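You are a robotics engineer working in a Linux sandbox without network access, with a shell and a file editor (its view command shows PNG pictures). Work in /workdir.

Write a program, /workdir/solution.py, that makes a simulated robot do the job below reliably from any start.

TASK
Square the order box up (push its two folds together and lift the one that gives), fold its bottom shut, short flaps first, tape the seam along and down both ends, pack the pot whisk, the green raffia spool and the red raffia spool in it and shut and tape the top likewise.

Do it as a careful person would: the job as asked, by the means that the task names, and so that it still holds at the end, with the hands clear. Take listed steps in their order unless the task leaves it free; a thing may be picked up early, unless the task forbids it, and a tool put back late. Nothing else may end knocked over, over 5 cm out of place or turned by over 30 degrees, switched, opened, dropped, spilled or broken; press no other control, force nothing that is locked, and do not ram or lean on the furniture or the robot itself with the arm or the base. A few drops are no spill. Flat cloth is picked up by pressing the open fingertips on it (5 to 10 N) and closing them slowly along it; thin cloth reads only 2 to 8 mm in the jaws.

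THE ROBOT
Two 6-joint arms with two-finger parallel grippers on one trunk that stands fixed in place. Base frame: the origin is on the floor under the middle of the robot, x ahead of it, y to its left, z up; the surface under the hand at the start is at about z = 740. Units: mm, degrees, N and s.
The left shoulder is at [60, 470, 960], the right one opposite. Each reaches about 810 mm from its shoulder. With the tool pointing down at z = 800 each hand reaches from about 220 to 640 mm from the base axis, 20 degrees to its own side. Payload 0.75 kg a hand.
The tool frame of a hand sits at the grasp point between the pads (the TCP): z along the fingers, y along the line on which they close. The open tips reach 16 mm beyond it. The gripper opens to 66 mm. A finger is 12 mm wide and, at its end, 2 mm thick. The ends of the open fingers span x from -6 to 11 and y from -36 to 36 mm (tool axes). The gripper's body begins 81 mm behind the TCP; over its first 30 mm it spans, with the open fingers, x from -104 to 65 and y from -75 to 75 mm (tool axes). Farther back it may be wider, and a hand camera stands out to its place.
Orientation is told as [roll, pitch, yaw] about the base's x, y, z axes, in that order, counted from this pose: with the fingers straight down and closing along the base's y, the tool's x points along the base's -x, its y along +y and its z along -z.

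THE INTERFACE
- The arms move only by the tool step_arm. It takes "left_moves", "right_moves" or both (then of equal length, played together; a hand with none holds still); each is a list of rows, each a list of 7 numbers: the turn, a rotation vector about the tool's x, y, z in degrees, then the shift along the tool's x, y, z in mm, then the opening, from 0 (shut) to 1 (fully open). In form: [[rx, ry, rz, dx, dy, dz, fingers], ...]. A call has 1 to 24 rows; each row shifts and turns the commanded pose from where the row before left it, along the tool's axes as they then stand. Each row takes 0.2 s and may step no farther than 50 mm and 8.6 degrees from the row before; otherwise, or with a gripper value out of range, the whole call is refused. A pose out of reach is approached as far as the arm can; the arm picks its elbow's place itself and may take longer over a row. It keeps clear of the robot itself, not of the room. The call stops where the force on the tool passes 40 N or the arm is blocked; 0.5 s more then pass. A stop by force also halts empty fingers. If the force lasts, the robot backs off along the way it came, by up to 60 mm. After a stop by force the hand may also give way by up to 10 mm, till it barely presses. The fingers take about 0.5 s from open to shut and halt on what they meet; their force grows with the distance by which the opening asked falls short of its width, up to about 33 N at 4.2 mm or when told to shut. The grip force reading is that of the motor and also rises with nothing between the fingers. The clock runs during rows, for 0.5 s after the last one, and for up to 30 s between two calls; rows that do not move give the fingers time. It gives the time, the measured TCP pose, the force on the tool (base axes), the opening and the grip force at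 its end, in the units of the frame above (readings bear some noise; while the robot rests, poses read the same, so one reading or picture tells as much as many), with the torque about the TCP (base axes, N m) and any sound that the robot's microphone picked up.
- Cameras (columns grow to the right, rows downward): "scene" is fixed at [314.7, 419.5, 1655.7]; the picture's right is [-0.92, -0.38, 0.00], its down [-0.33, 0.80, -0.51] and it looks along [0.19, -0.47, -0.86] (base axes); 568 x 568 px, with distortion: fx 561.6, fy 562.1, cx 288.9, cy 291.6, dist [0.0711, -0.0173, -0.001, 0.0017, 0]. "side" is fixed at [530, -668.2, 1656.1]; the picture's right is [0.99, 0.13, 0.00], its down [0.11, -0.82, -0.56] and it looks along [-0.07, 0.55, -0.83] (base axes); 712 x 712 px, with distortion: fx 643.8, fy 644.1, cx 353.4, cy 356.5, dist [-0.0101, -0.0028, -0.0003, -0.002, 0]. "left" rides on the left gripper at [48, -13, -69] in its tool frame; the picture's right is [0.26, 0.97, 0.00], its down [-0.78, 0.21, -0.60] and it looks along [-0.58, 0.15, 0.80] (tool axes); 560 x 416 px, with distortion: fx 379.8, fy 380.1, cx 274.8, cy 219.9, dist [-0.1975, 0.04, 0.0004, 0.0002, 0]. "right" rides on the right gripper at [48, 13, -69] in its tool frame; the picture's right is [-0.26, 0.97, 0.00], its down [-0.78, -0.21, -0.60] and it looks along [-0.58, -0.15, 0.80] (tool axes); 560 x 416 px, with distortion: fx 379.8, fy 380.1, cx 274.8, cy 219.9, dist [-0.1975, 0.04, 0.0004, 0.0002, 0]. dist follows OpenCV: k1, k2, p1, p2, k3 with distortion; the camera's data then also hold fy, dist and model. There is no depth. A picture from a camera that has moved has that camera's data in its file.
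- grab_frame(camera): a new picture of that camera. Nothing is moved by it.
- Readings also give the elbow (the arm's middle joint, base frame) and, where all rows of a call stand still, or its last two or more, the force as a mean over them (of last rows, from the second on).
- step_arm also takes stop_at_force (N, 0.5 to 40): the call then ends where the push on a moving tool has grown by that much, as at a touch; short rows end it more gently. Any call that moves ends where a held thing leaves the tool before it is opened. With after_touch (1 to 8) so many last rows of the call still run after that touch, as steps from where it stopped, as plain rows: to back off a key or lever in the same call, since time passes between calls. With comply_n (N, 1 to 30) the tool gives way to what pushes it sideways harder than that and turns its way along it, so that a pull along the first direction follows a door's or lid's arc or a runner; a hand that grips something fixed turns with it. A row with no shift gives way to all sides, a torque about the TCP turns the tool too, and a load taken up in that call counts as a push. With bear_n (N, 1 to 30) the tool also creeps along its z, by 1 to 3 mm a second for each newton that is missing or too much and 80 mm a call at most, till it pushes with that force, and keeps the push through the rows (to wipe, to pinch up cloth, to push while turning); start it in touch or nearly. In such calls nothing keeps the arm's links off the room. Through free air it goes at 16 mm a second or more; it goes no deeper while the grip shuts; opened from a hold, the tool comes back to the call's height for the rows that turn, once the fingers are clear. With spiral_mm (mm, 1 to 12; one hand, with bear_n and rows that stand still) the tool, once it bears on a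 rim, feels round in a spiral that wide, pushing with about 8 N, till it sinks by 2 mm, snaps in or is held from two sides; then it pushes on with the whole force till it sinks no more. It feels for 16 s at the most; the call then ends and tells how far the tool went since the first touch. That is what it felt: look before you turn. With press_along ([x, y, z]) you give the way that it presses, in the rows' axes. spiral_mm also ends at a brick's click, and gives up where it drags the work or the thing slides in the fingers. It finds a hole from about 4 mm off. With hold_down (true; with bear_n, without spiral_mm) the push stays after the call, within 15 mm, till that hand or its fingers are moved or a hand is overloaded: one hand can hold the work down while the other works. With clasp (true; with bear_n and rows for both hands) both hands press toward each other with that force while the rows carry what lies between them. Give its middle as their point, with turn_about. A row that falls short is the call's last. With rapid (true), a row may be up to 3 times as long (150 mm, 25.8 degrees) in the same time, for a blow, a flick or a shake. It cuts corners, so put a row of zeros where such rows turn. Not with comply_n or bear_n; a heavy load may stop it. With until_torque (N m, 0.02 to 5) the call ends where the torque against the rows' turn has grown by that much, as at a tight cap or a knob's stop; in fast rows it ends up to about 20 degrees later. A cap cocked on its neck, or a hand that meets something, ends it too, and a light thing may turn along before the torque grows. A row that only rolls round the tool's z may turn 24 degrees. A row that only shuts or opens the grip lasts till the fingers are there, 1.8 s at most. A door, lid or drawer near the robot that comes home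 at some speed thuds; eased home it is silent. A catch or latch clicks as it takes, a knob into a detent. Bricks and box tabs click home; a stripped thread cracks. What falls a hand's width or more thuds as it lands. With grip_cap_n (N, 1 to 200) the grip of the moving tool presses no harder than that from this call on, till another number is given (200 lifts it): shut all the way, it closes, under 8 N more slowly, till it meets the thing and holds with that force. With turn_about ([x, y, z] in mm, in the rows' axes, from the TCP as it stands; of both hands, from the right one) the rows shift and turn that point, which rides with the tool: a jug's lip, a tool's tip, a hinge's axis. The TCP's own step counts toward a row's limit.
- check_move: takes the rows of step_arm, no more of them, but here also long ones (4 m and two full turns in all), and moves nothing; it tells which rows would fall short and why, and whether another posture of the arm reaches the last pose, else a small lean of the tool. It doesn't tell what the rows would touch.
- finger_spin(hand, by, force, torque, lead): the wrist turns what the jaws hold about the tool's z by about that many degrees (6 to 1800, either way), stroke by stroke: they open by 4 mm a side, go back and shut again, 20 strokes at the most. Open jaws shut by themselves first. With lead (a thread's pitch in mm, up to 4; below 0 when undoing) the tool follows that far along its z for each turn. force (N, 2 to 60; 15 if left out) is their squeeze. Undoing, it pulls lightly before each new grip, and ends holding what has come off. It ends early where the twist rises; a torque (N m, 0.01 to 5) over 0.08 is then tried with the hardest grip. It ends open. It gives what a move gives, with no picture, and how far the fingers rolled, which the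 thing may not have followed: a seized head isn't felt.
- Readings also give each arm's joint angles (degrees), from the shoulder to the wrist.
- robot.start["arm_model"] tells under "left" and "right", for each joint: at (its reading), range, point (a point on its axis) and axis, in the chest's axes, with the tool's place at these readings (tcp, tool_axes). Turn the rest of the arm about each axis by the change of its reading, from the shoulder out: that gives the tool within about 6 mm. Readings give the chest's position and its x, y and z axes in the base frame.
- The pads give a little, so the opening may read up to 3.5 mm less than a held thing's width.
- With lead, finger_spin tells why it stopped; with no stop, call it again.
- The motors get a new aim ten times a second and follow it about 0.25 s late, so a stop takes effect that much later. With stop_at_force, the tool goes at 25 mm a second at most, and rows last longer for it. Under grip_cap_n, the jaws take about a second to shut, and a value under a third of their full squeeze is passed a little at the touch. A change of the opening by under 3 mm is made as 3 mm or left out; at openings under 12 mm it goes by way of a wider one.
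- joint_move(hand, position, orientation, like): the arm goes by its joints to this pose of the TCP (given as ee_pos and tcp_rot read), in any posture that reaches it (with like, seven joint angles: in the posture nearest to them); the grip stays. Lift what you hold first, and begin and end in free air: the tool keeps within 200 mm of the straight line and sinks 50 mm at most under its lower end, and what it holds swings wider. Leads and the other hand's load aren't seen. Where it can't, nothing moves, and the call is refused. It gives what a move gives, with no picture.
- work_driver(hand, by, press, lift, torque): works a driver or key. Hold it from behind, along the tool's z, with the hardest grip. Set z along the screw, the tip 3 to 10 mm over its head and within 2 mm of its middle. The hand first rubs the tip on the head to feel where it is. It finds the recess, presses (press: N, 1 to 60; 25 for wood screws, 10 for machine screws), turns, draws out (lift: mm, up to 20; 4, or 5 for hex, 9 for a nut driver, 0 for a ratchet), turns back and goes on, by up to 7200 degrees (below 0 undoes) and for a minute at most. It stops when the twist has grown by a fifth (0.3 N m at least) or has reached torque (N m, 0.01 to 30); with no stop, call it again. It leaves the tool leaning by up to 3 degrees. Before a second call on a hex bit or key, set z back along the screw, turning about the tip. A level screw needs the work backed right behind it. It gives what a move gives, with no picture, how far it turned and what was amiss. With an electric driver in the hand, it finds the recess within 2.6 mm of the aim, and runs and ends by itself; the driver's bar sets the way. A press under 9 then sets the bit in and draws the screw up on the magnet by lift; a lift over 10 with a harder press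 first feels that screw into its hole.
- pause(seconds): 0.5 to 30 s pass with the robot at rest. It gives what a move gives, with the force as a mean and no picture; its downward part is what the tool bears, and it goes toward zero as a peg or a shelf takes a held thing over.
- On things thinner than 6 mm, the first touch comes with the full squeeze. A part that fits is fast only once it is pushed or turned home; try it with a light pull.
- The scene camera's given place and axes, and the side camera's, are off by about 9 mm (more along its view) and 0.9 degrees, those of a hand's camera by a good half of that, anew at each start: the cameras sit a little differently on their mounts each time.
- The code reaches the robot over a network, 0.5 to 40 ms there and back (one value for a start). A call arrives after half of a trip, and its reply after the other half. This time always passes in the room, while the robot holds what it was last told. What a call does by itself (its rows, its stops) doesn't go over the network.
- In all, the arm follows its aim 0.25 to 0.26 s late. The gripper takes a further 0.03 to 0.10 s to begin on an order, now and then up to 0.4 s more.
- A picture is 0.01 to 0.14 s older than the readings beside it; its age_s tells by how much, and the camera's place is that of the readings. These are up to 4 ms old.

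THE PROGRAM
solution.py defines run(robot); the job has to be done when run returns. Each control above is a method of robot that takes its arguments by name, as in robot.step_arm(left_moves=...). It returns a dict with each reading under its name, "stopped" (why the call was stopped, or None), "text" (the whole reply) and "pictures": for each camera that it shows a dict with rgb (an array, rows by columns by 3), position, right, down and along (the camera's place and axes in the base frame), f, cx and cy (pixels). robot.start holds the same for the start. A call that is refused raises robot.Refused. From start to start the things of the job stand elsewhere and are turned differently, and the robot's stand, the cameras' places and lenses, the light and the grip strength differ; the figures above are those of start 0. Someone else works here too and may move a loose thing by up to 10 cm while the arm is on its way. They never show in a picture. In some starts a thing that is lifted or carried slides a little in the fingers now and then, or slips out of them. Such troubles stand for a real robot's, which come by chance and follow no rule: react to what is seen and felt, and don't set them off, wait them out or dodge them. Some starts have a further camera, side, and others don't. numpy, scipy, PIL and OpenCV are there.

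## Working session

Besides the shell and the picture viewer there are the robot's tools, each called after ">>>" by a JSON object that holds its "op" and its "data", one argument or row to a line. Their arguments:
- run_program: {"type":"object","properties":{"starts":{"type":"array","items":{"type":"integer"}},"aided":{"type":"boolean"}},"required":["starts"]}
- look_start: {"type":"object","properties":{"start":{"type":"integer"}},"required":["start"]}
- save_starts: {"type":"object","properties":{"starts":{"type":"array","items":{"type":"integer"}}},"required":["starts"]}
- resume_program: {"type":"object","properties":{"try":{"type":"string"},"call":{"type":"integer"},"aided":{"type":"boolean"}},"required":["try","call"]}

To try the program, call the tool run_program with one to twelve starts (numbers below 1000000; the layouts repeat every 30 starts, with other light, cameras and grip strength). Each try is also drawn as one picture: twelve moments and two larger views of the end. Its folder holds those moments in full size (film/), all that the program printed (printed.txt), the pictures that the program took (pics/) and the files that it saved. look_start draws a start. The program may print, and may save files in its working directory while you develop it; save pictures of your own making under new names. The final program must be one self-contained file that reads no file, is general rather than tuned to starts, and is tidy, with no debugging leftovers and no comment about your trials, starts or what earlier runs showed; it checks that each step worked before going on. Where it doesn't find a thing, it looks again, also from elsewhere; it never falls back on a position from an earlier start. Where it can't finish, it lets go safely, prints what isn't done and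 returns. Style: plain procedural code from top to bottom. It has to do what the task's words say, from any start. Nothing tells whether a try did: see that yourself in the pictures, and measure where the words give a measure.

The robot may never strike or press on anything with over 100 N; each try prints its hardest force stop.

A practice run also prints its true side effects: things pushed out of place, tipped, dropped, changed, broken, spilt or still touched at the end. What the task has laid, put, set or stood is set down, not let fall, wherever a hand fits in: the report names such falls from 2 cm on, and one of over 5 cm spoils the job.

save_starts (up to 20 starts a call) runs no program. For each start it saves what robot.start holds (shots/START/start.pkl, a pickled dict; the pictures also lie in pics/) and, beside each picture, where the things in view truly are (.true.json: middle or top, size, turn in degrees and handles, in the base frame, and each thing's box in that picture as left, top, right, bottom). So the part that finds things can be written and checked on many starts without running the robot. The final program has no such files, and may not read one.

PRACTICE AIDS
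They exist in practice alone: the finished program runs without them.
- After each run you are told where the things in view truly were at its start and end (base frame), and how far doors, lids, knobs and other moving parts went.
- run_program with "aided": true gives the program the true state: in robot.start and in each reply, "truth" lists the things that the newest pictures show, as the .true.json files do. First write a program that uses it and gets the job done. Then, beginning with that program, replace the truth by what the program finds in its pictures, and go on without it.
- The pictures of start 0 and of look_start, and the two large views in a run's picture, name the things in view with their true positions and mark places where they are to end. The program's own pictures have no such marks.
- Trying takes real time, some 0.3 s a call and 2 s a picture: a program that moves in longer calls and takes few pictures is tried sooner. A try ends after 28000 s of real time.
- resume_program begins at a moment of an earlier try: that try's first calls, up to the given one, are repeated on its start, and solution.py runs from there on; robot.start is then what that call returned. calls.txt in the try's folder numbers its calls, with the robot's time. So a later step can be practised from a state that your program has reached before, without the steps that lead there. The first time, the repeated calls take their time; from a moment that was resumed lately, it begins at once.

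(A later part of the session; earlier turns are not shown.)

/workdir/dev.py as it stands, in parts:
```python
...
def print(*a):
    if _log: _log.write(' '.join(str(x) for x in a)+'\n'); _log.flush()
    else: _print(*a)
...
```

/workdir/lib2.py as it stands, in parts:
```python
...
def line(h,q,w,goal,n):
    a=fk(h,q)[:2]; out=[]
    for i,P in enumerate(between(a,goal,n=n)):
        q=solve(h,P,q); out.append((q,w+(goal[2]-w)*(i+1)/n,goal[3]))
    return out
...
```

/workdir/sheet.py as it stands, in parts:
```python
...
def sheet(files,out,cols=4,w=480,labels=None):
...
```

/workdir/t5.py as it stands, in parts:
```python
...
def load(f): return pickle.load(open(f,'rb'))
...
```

```bash
cd /workdir && cat sheet.py truths.py t6.py && ls runs/050_start7/data && python3 -c "
import pickle
d=pickle.load(open('runs/050_start7/data/'+sorted(__import__('os').listdir('runs/050_start7/data'))[2],'rb'))
print({k:(v if k!='rgb' else v.shape) for k,v in d['cam'].items()})
for k,v in d['truth'].items(): print(k,v)
"
```

```text
import sys,cv2,numpy as np
def sheet(files,out,cols=4,w=480,labels=None):
    ims=[]
    for i,f in enumerate(files):
        im=cv2.imread(f) if isinstance(f,str) else f
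        if im is None: im=np.zeros((w,w,3),np.uint8)
        s=w/im.shape[1]; im=cv2.resize(im,None,fx=s,fy=s,interpolation=cv2.INTER_AREA if s<1 else cv2.INTER_CUBIC)
        t=labels[i] if labels else (f[-30:] if isinstance(f,str) else str(i))
        cv2.putText(im,t,(4,14),0,0.45,(0,255,255),1)
        ims.append(im)
    h=max(i.shape[0] for i in ims)
    ims=[cv2.copyMakeBorder(i,0,h-i.shape[0],0,w-i.shape[1],0) for i in ims]
    while len(ims)%cols: ims.append(np.zeros_like(ims[0]))
    cv2.imwrite(out,np.vstack([np.hstack(ims[i:i+cols]) for i in range(0,len(ims),cols)]))
if __name__=='__main__':
    sheet(sys.argv[4:],sys.argv[1],int(sys.argv[2]),int(sys.argv[3]))
from lib0 import *
import json,glob
def truths(s):
    T={}
    for f in glob.glob('/workdir/shots/%d/pics/*.true.json'%s):
        j=json.load(open(f))
        for t in j if isinstance(j,list) else j.get('things',[]): T[t['name']]=t
    return T
def corners(t,T):
    n=t['name']
    if 'centre' not in t: return None
    c=np.array(t['centre'])
    if 'spool' in n:
        a=np.linspace(0,6.283,24); return np.array([c+vec(26*np.cos(x),26*np.sin(x),z) for x in a for z in(-28,28)])
    if 'flap' in n:
        ax=unit(t['axis']); e=unit(c-np.array(t['pivot'])); w=73 if('left' in n or 'right' in n) else 135.5
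        w-=4*(w<100)
        return np.array([c+ax*w*i+e*34.5*j+np.cross(ax,e)*1.75*k for i in(-1,1) for j in(-1,1) for k in(-1,1)])
def truecam(cam,things,R0=None):
    T={t['name']:t for t in things}; H,Wd=cam['rgb'].shape[:2]; data=[]
    for t in things:
        P=corners(t,T)
        if P is None or 'box' not in t: continue
        b=np.array(t['box'],float)
        if b[0]>2 and b[1]>2 and b[2]<Wd-2 and b[3]<H-2: data.append((P,b))
    def mk(x):
        R=Rot.from_rotvec(x[:3],degrees=True).as_matrix(); c=dict(cam); c['position']=cam['position']+x[3:]
        for k in('right','down','along'): c[k]=R@cam[k]
        return c
    def res(x):
        c=mk(x); return np.concatenate([np.r_[project(c,P).min(0),project(c,P).max(0)]-b for P,b in data]+[x[3:]/30,x[:3]/10])
    if len(data)<2: return None
    s=least_squares(res,np.zeros(6),loss='soft_l1'); return s.x,np.abs(s.fun[:-6]).mean(),len(data),mk(s.x)
from core import *
np.set_printoptions(precision=1,suppress=True,linewidth=200)
def mount(hand):
    s=MIRROR[hand]; along=unit(vec(-0.58,-0.15*s,0.8)); right=unit(vec(-0.26*s,0.97,0)); right=unit(right-along*(right@along))
    return vec(48,13*s,-69),np.column_stack([right,np.cross(along,right),along])
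def view(hand,target,back,aside,high,roll):
    out=(target-SHOULDER[hand])*[1,1,0]; D=np.linalg.norm(out); rho=np.clip(D-back,260,520)
    eye=SHOULDER[hand]+heading(bearing(out)+np.degrees(aside/rho))*rho; eye[2]=high
    m,M=mount(hand); al=unit(target-eye); R=spin(al*roll)@axes(al,-Z)@axes(M[:,2],X).T
    return eye-R@m,R
def score(sets,B,verbose=0):
    corners=np.array([B+vec(a*133,b*212,0) for a in(-1,1) for b in(-1,1)]); qs={}
    for h in HANDS:
        qs[h]=[]
        for s in sets:
            s=(s[0],s[1]*MIRROR[h],s[2],s[3]*MIRROR[h]); p,R=view(h,B,*s); st=stretch(h,p,R)
            p,R=eased(h,p+R@mount(h)[0],R,mount(h)[0]); q=inverse(h,p,R); qs[h].append(q)
            if verbose: print(h,s,int(st),q.round(0),(p+R@TIP).round(0))
    def obs(x):
        out=[]
        for k,h in enumerate(HANDS):
            o=x[k*12:k*12+12]; m,M=mount(h)
            for q in qs[h]:
                p,R=forward(h,q+o[:6]); P=(corners-B)@spin(Z*x[26]).T*(1+x[27]/200)+B+vec(x[24],x[25],x[28]); c=(P-p-R@(m+o[6:9]))@(R@spin(o[9:])@M); out+=list((c[:,:2]/c[:,2:]).ravel()*380)
        return np.array(out)
    sig=np.r_[np.tile([1,.8,.8,3,2,3,3,3,3,.35,.35,.35],2),50,50,10,1,1]
    J=np.array([(obs(e*.01)-obs(e*0))/.01 for e in np.eye(29)]).T/0.8
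    S=np.linalg.inv(J.T@J+np.diag(1/sig**2)); res=[]
    for k,h,q,L in((0,'left',[63,39,47,1,77,106],16),(0,'left',[30,20,100,0,50,0],16),(1,'right',[-12,50,54,65,93,-39],200),(1,'right',[99,58,33,-78,103,17],200),(1,'right',[42,-5,89,0,57,1],200)):
        q=vec(*q); f=lambda x:(lambda p,R:p+R[:,2]*L)(*forward(h,q+x[k*12:k*12+6]))
        G=np.array([(f(e*.01)-f(e*0))/.01 for e in np.eye(29)]).T; res.append(np.sqrt(np.trace(G@S@G.T)))
    return np.array(res),np.sqrt(np.diag(S))[12:]

if __name__=='__main__':
  for sets in ([(330,0,1100,0),(130,220,1130,0),(130,-220,1130,0)],[(330,0,1100,0),(130,200,1130,50),(130,-200,1130,-50)],[(330,0,1100,0),(130,200,1130,-50),(130,-200,1130,50)],[(300,0,1080,0),(130,200,1130,-45),(130,-200,1130,45),(60,0,1150,80)]):
    for B in(vec(418,-197,748),vec(520,-340,748),vec(400,-60,748)): print(*score(sets,B,B[0]==418)[:1])
004_scene.pkl
005_side.pkl
007_left.pkl
009_left.pkl
012_left.pkl
014_left.pkl
016_left.pkl
018_left.pkl
020_left.pkl
022_left.pkl
027_right.pkl
029_right.pkl
032_right.pkl
034_right.pkl
036_right.pkl
037_side.pkl
039_right.pkl
{'position': array([ 280.7,   66.2, 1093.2]), 'right': array([ 0.7113,  0.6755, -0.1943]), 'down': array([ 0.6346, -0.4985,  0.5906]), 'along': array([ 0.302 , -0.5434, -0.7833]), 'f': 379.8, 'cx': 274.8, 'cy': 219.9, 'fy': 380.1, 'dist': array([-0.1975,  0.04  ,  0.0004,  0.0002,  0.    ]), 'model': 'radial', 'age_s': 0.042, 'rgb': (416, 560, 3)}
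order box {'name': 'order box', 'centre': [418.0, -122.0, 742.0], 'size': [275.0, 121.0, 4.0], 'yaw': -85.0, 'tilt': 0, 'foot_top_z': [740.0, 743.0]}
pot whisk {'name': 'pot whisk', 'centre': [418.0, 147.0, 764.0], 'size': [48.0, 246.0, 48.0], 'yaw': 85.0, 'tilt': 0, 'foot_top_z': [739.0, 788.0]}
inside {'name': 'order box inside', 'top': [364.0, -126.0, 818.0], 'size': [263.0, 138.0], 'yaw': -85.0}
green raffia spool {'name': 'green raffia spool', 'centre': [327.0, 262.0, 768.0], 'size': [52.0, 52.0, 56.0], 'yaw': 8.0, 'tilt': 0, 'foot_top_z': [740.0, 796.0]}
red raffia spool {'name': 'red raffia spool', 'centre': [539.0, 269.0, 768.0], 'size': [52.0, 52.0, 56.0], 'yaw': 23.0, 'tilt': 0, 'foot_top_z': [740.0, 796.0]}
front bottom flap {'name': 'order box front bottom flap', 'centre': [320.0, -130.0, 742.0], 'handles': [[286.0, -88.0, 742.0]], 'moves': 'turns', 'axis': [-0.08, 1.0, 0.0], 'pivot': [358.0, -127.0, 742.0], 'now': 0.0, 'shut_open': [90.0, 0.0]}
left bottom flap {'name': 'order box left bottom flap', 'centre': [318.0, -67.0, 748.0], 'handles': [[291.0, -93.0, 749.0]], 'moves': 'turns', 'axis': [0.08, -1.0, 0.03], 'pivot': [356.0, -64.0, 748.0], 'now': 0.0, 'shut_open': [90.0, 0.0]}
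left wall {'name': 'order box left wall', 'centre': [413.0, -59.0, 748.0], 'moves': 'turns', 'axis': [-1.0, -0.08, 0.0], 'pivot': [419.0, -134.0, 749.0], 'now': 2.0, 'shut_open': [90.0, 0.0]}
back bottom flap {'name': 'order box back bottom flap', 'centre': [332.0, -279.0, 751.0], 'handles': [[306.0, -326.0, 751.0]], 'moves': 'turns', 'axis': [0.08, -1.0, 0.0], 'pivot': [370.0, -276.0, 751.0], 'now': 0.0, 'shut_open': [90.0, 0.0]}
back wall {'name': 'order box back wall', 'centre': [430.0, -271.0, 751.0], 'moves': 'turns', 'axis': [-1.0, -0.08, 0.0], 'pivot': [442.0, -408.0, 749.0], 'now': 178.0, 'shut_open': [90.0, 0.0]}
left top flap {'name': 'order box left top flap', 'centre': [507.0, -51.0, 748.0], 'handles': [[537.0, -49.0, 748.0]], 'moves': 'turns', 'axis': [-0.08, 1.0, -0.03], 'pivot': [469.0, -54.0, 748.0], 'now': 0.0, 'shut_open': [90.0, 0.0]}
front top flap {'name': 'order box front top flap', 'centre': [517.0, -113.0, 742.0], 'handles': [[546.0, -111.0, 742.0]], 'moves': 'turns', 'axis': [0.08, -1.0, 0.0], 'pivot': [479.0, -117.0, 742.0], 'now': 0.0, 'shut_open': [90.0, 0.0]}
right bottom flap {'name': 'order box right bottom flap', 'centre': [341.0, -341.0, 744.0], 'handles': [[309.0, -320.0, 744.0]], 'moves': 'turns', 'axis': [-0.08, 1.0, -0.03], 'pivot': [379.0, -338.0, 744.0], 'now': -0.0, 'shut_open': [90.0, 0.0]}
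right wall {'name': 'order box right wall', 'centre': [436.0, -334.0, 744.0], 'moves': 'turns', 'axis': [-1.0, -0.08, 0.0], 'pivot': [429.0, -259.0, 743.0], 'now': 2.0, 'shut_open': [90.0, 0.0]}
back top flap {'name': 'order box back top flap', 'centre': [529.0, -263.0, 751.0], 'handles': [[559.0, -260.0, 751.0]], 'moves': 'turns', 'axis': [-0.08, 1.0, 0.0], 'pivot': [491.0, -266.0, 751.0], 'now': 0.0, 'shut_open': [90.0, 0.0]}
right top flap {'name': 'order box right top flap', 'centre': [530.0, -326.0, 744.0], 'handles': [[560.0, -323.0, 744.0]], 'moves': 'turns', 'axis': [0.08, -1.0, 0.03], 'pivot': [492.0, -329.0, 744.0], 'now': -0.0, 'shut_open': [90.0, 0.0]}
red tape gun {'name': 'red tape gun', 'centre': [460.0, -536.0, 769.0], 'size': [307.0, 125.0, 58.0], 'yaw': 4.0, 'tilt': 0, 'foot_top_z': [740.0, 798.0], 'handles': [[368.0, -559.0, 769.0]]}
```

```bash
cd /workdir && cat > dat.py <<'E'
import pickle,glob,numpy as np,cv2
from sheet import sheet
def load(pat):
    out=[]
    for f in sorted(glob.glob(pat)):
        d=pickle.load(open(f,'rb')); d['file']=f; out.append(d)
    return out
E
python3 -c "
from dat import *
ds=load('runs/050_start7/data/*.pkl')
sheet([d['cam']['rgb'][...,::-1].copy() for d in ds],'v/a.png',5,380,[d['file'][-14:-4]+' '+d['tag'] for d in ds])
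"
```

```text
(no output)
```

View /workdir/v/a.png

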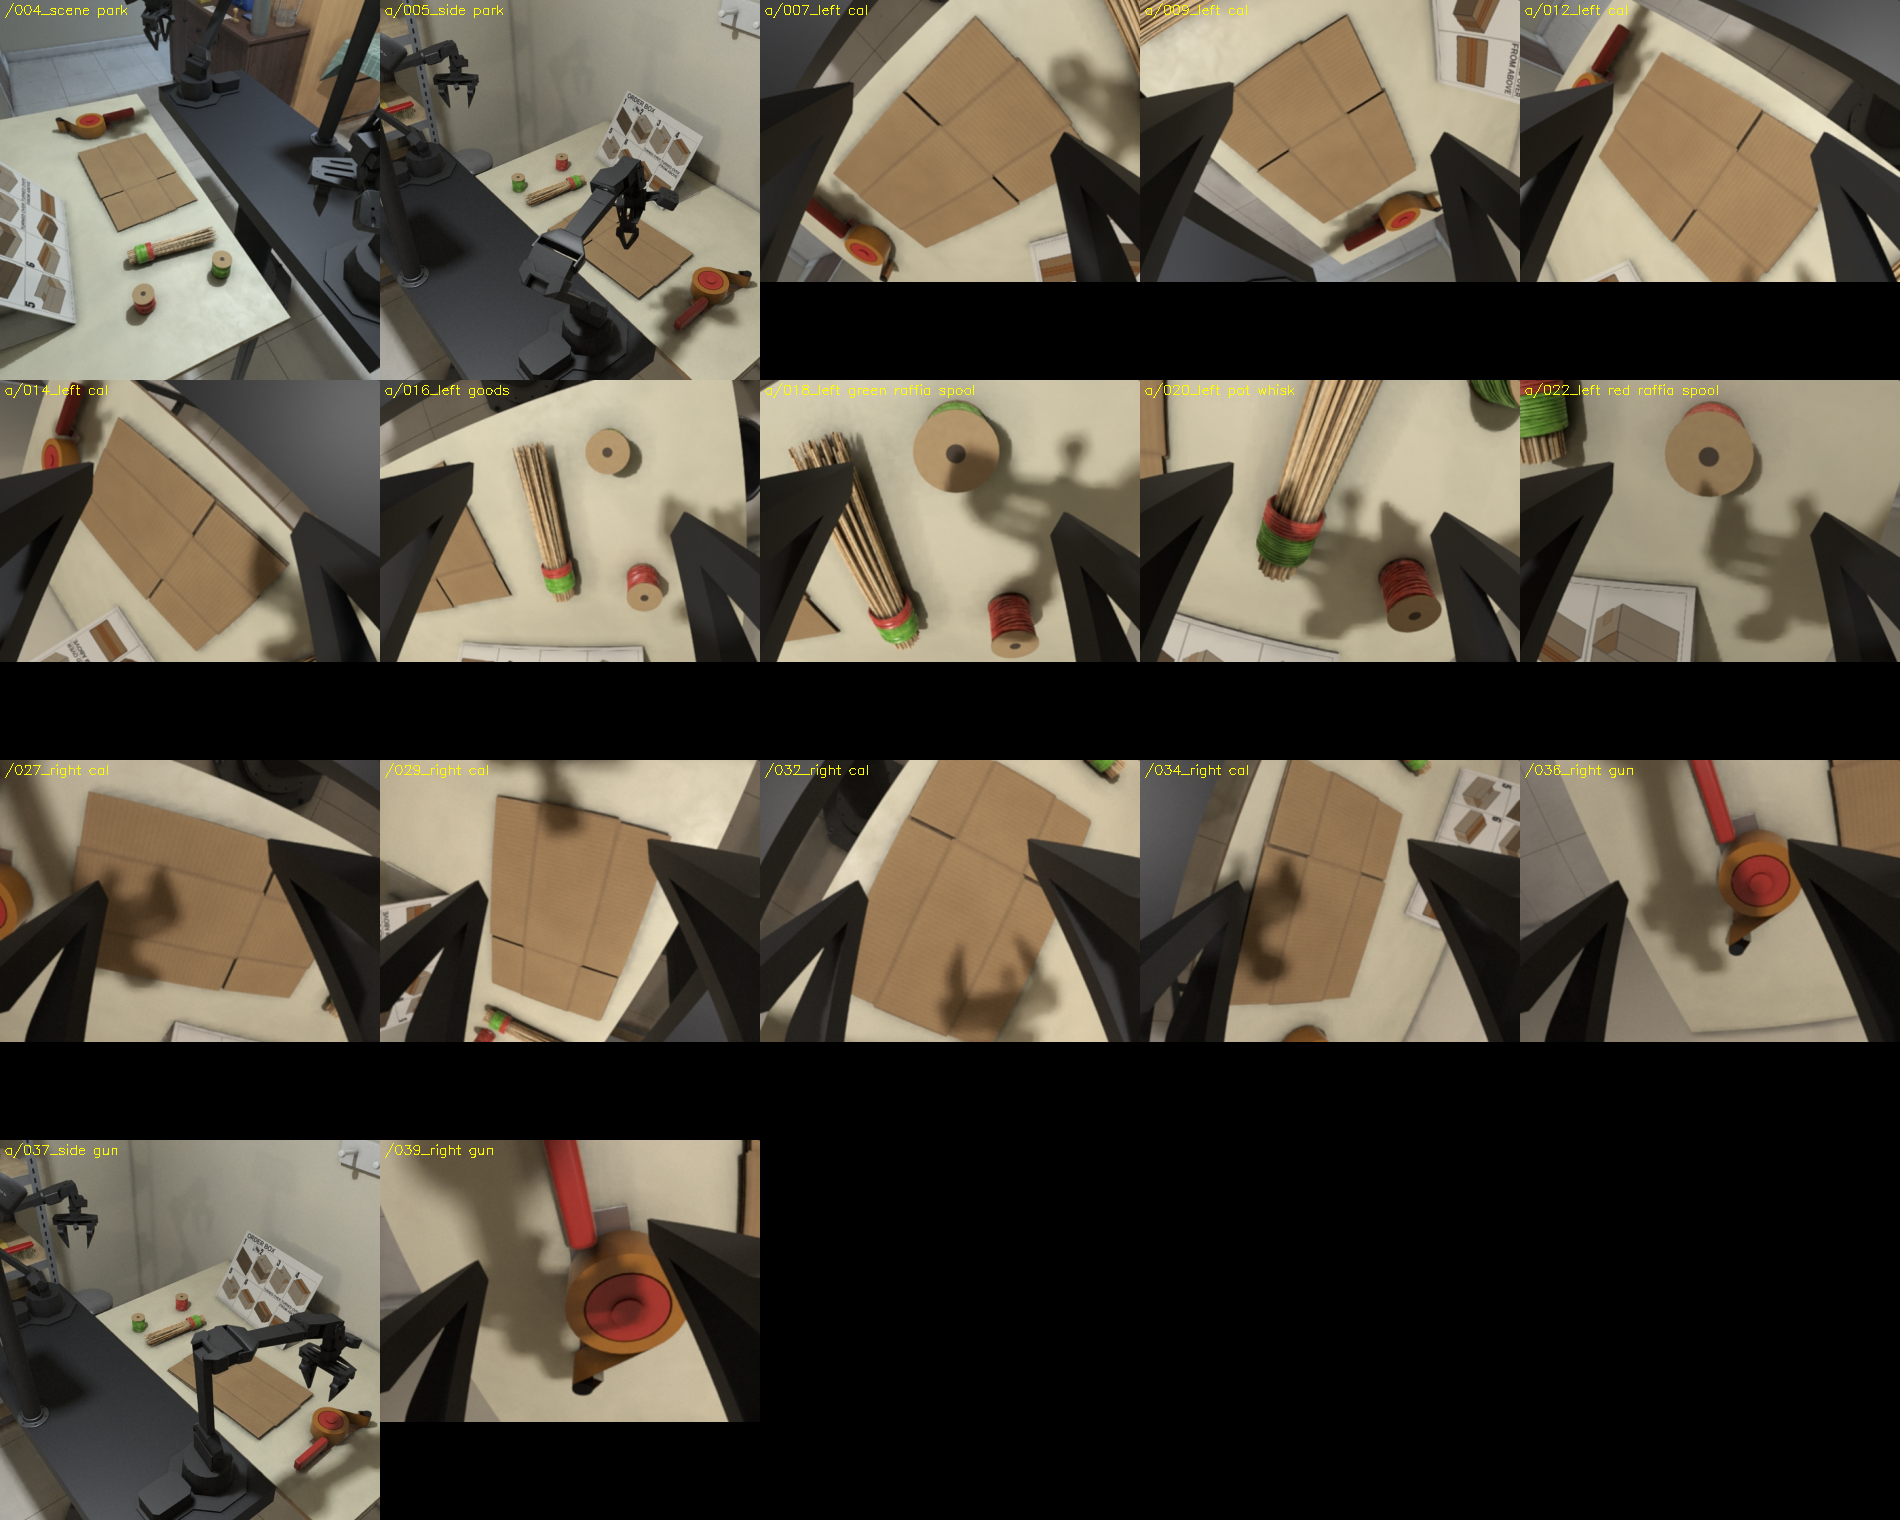

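```bash
cd /workdir && cat > c1.py <<'E'
from dat import *
import sys
# chroma scatter per picture
ims=[]
for s in (7,3,5,10,18,23,27,14):
    ds=load('runs/050_start%d/data/*.pkl'%s)
    for name in ('scene','left','right'):
        H=np.zeros((200,300))
        for d in ds:
            if d['name']!=name: continue
            a=cv2.GaussianBlur(d['cam']['rgb'].astype(np.float32),(0,0),1.0)+4
            l=np.log(a); ok=a.max(2)>60
            x=(l[...,0]-l[...,1])[ok]; y=(l[...,1]-l[...,2])[ok]
            H+=np.histogram2d(y,x,(200,300),((-0.3,1.7),(-0.8,1.7)))[0]
        H=np.log1p(H); im=cv2.applyColorMap((H/H.max()*255).astype(np.uint8),cv2.COLORMAP_INFERNO)[::-1].copy()
        for k in np.arange(-.5,1.6,.5): cv2.line(im,(int((k+.8)*120),195),(int((k+.8)*120),199),(255,255,255)); cv2.line(im,(0,199-int((k+.3)*100)),(4,199-int((k+.3)*100)),(255,255,255))
        ims.append((im,'%d %s'%(s,name)))
sheet([i for i,_ in ims],'v/a.png',6,300,[t for _,t in ims])
E
python3 c1.py
```

```text
(no output)
```

View /workdir/v/a.png

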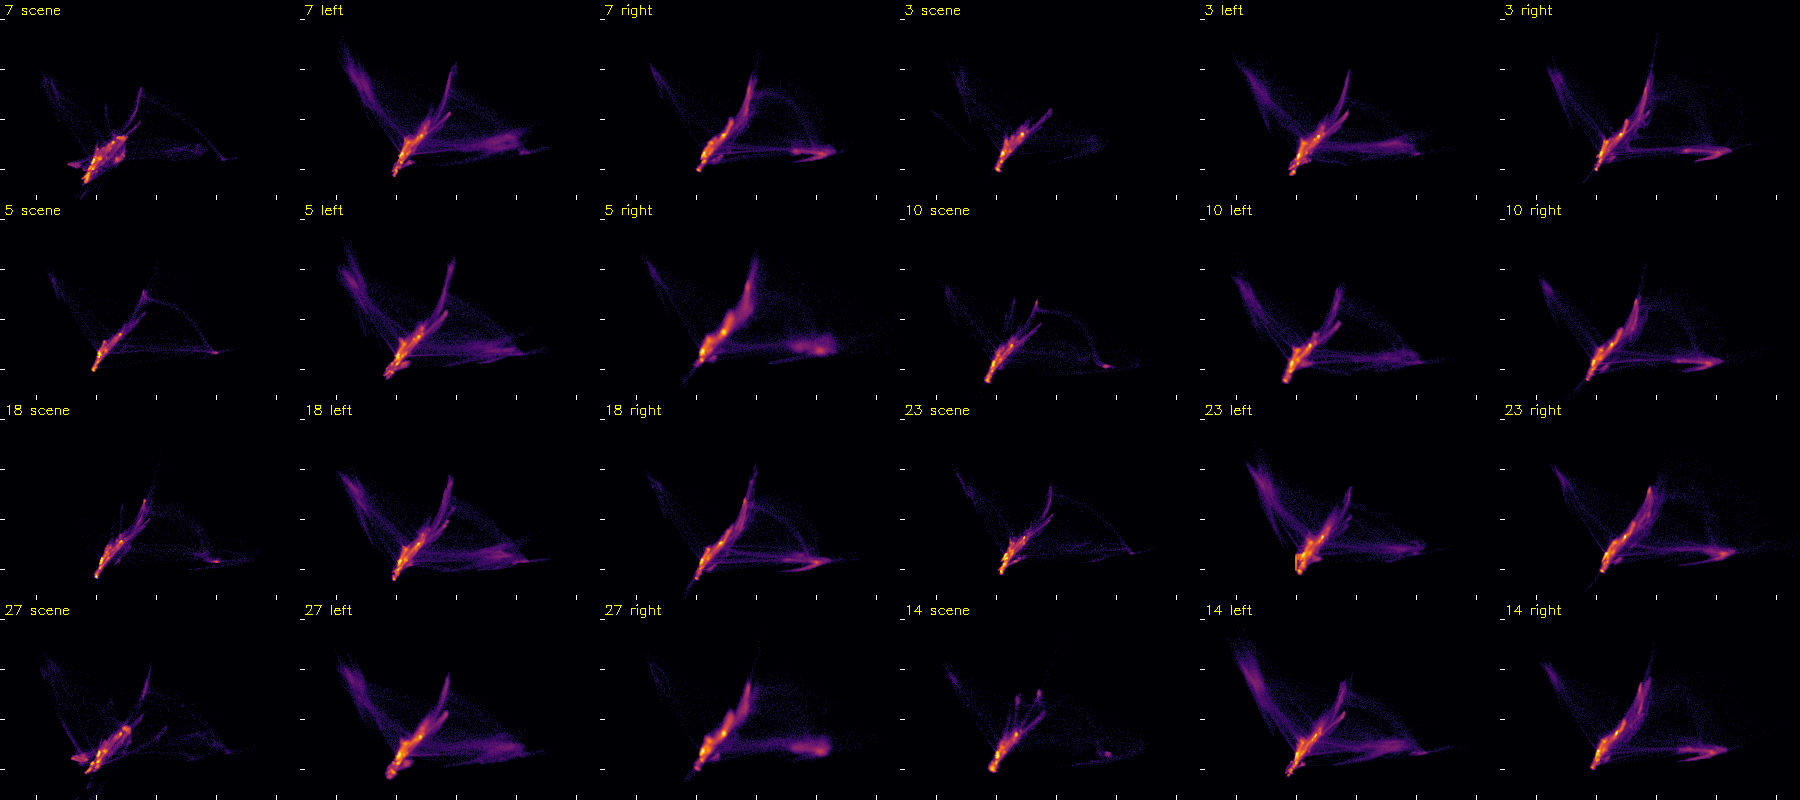

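```bash
cd /workdir && cat > c2.py <<'E'
from dat import *
ims=[]
fs=['runs/050_start7/data/027_right.pkl','runs/050_start5/data/029_right.pkl','runs/050_start23/data/016_left.pkl']+sorted(glob.glob('runs/04[6-9]*/data/*_scene.pkl'))[-30::29]+sorted(glob.glob('runs/04[6-9]*/data/*_left.pkl'))[:1]
for f in fs:
    d=load(f)
    if not d: continue
    d=d[0]; a=cv2.GaussianBlur(d['cam']['rgb'].astype(np.float32),(0,0),0.8)+4; l=np.log(a)
    x=l[...,0]-l[...,1]; y=l[...,1]-l[...,2]
    cm=lambda v,lo,hi: cv2.applyColorMap(np.clip((v-lo)/(hi-lo)*255,0,255).astype(np.uint8),cv2.COLORMAP_TURBO)
    ims+=[d['cam']['rgb'][...,::-1].copy(),cm(x,-.05,.4),cm(y,0,.6)]
sheet(ims,'v/a.png',6,320,['']*len(ims))
E
python3 c2.py
```

```text
(no output)
```

View /workdir/v/a.png

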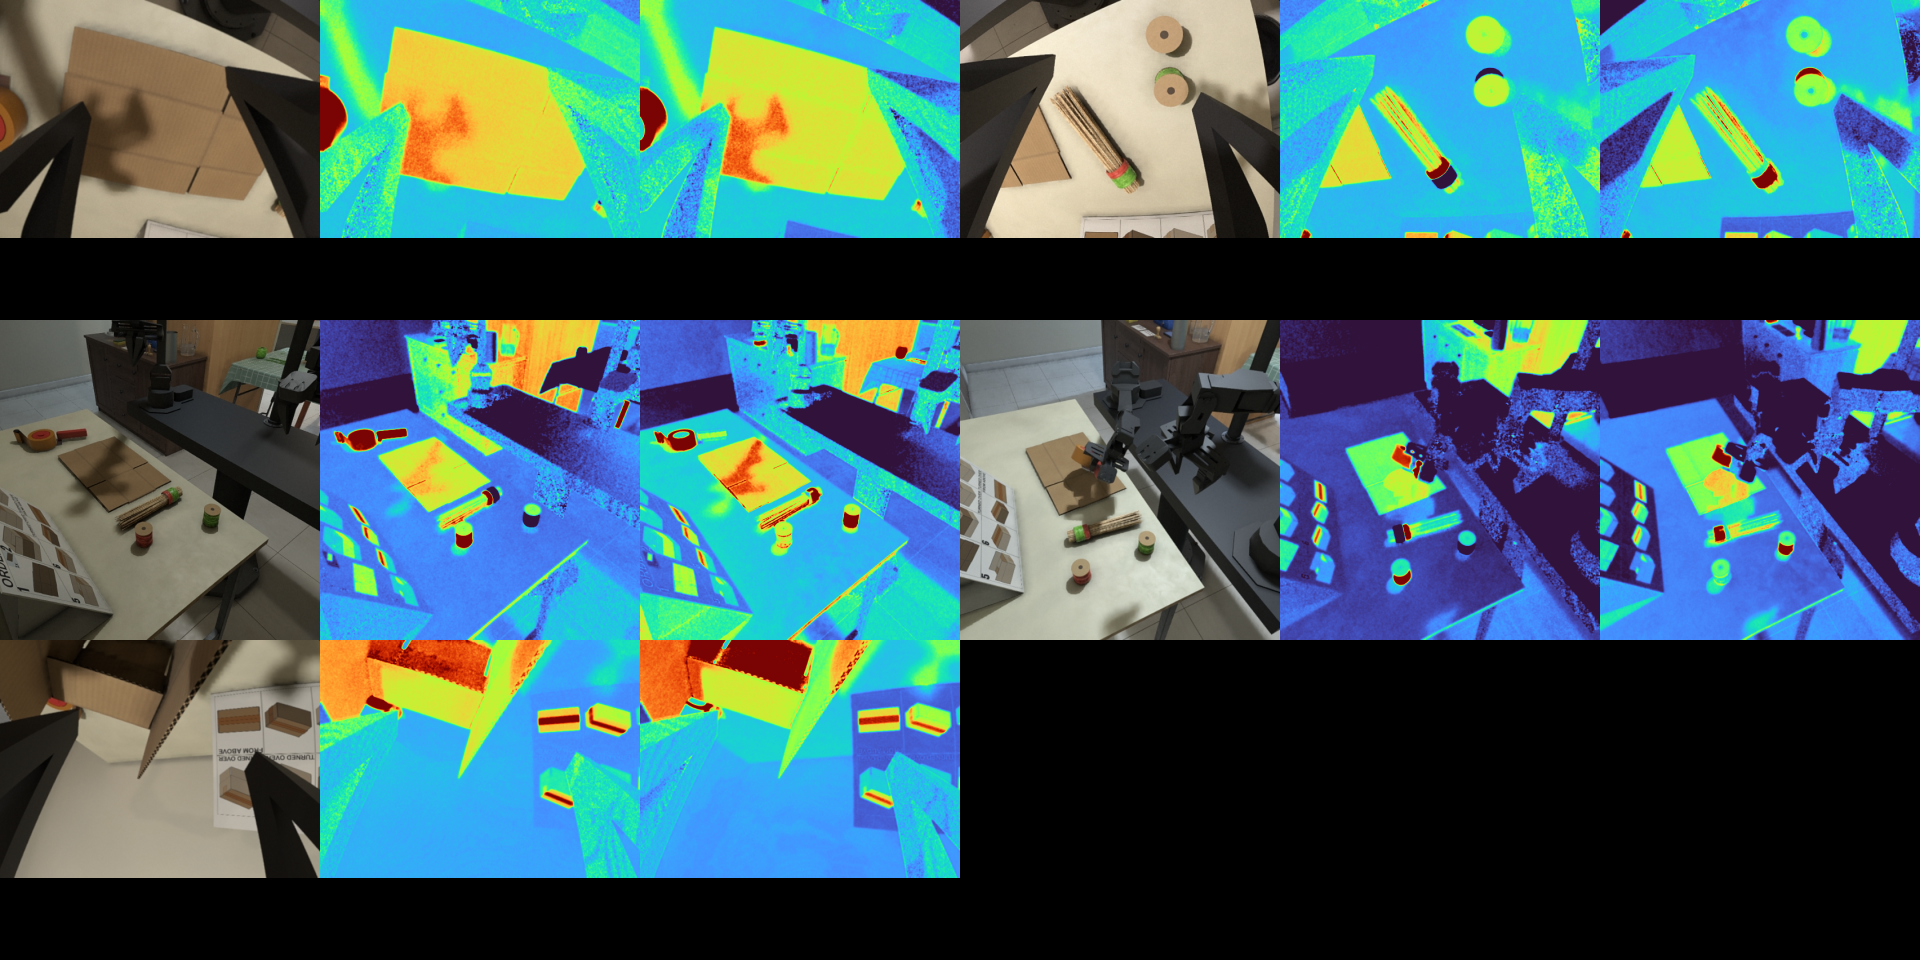

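```bash
cd /workdir && cat > c3.py <<'E'
from dat import *
from lib0 import project
import matplotlib; matplotlib.use('Agg')
E
python3 c3.py 2>&1 | tail -1; cat > c3.py <<'E'
from dat import *
from core import *
ims=[]
for s in (7,3,5,10,18,23,27,14):
    ds=load('runs/050_start%d/data/*.pkl'%s)
    for name in ('scene','left','right'):
        H=np.zeros((200,300)); p9=[]
        for d in ds:
            if d['name']!=name or d['tag'] not in('park','cal','goods'): continue
            c=d['cam']; a=cv2.GaussianBlur(c['rgb'].astype(np.float32),(0,0),1.0)+4
            h,w=a.shape[:2]; K=np.array([[c['f'],0,c['cx']],[0,c['fy'],c['cy']],[0,0,1]])
            n=cv2.undistortPoints(np.dstack(np.meshgrid(np.arange(w),np.arange(h))).reshape(-1,1,2).astype(np.float32),K,c['dist']).reshape(h,w,2)
            r=n[...,:1]*c['right']+n[...,1:]*c['down']+c['along']; P=c['position']+r*((740-c['position'][2])/r[...,2:])
            ok=(P[...,0]>300)&(P[...,0]<600)&(P[...,1]>-600)&(P[...,1]<350)&(r[...,2]<0)
            l=np.log(a); x=(l[...,0]-l[...,1])[ok]; y=l[...,1][ok]; p9.append(int(np.percentile(a[...,1][ok],90)))
            H+=np.histogram2d(x,y,(200,300),((-0.1,.4),(2.6,5.6)))[0]
        H=np.log1p(H); im=cv2.applyColorMap((H/H.max()*255).astype(np.uint8),cv2.COLORMAP_INFERNO)[::-1].copy()
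        for k in np.arange(3,5.6,.5): cv2.line(im,(int((k-2.6)*100),195),(int((k-2.6)*100),199),(255,255,255))
        for k in np.arange(0,.4,.1): cv2.line(im,(0,199-int((k+.1)*400)),(4,199-int((k+.1)*400)),(255,255,255))
        ims.append((im,'%d %s %s'%(s,name,p9)))
sheet([i for i,_ in ims],'v/a.png',6,300,[t for _,t in ims])
E
python3 c3.py
```

```text
ModuleNotFoundError: No module named 'matplotlib'
```

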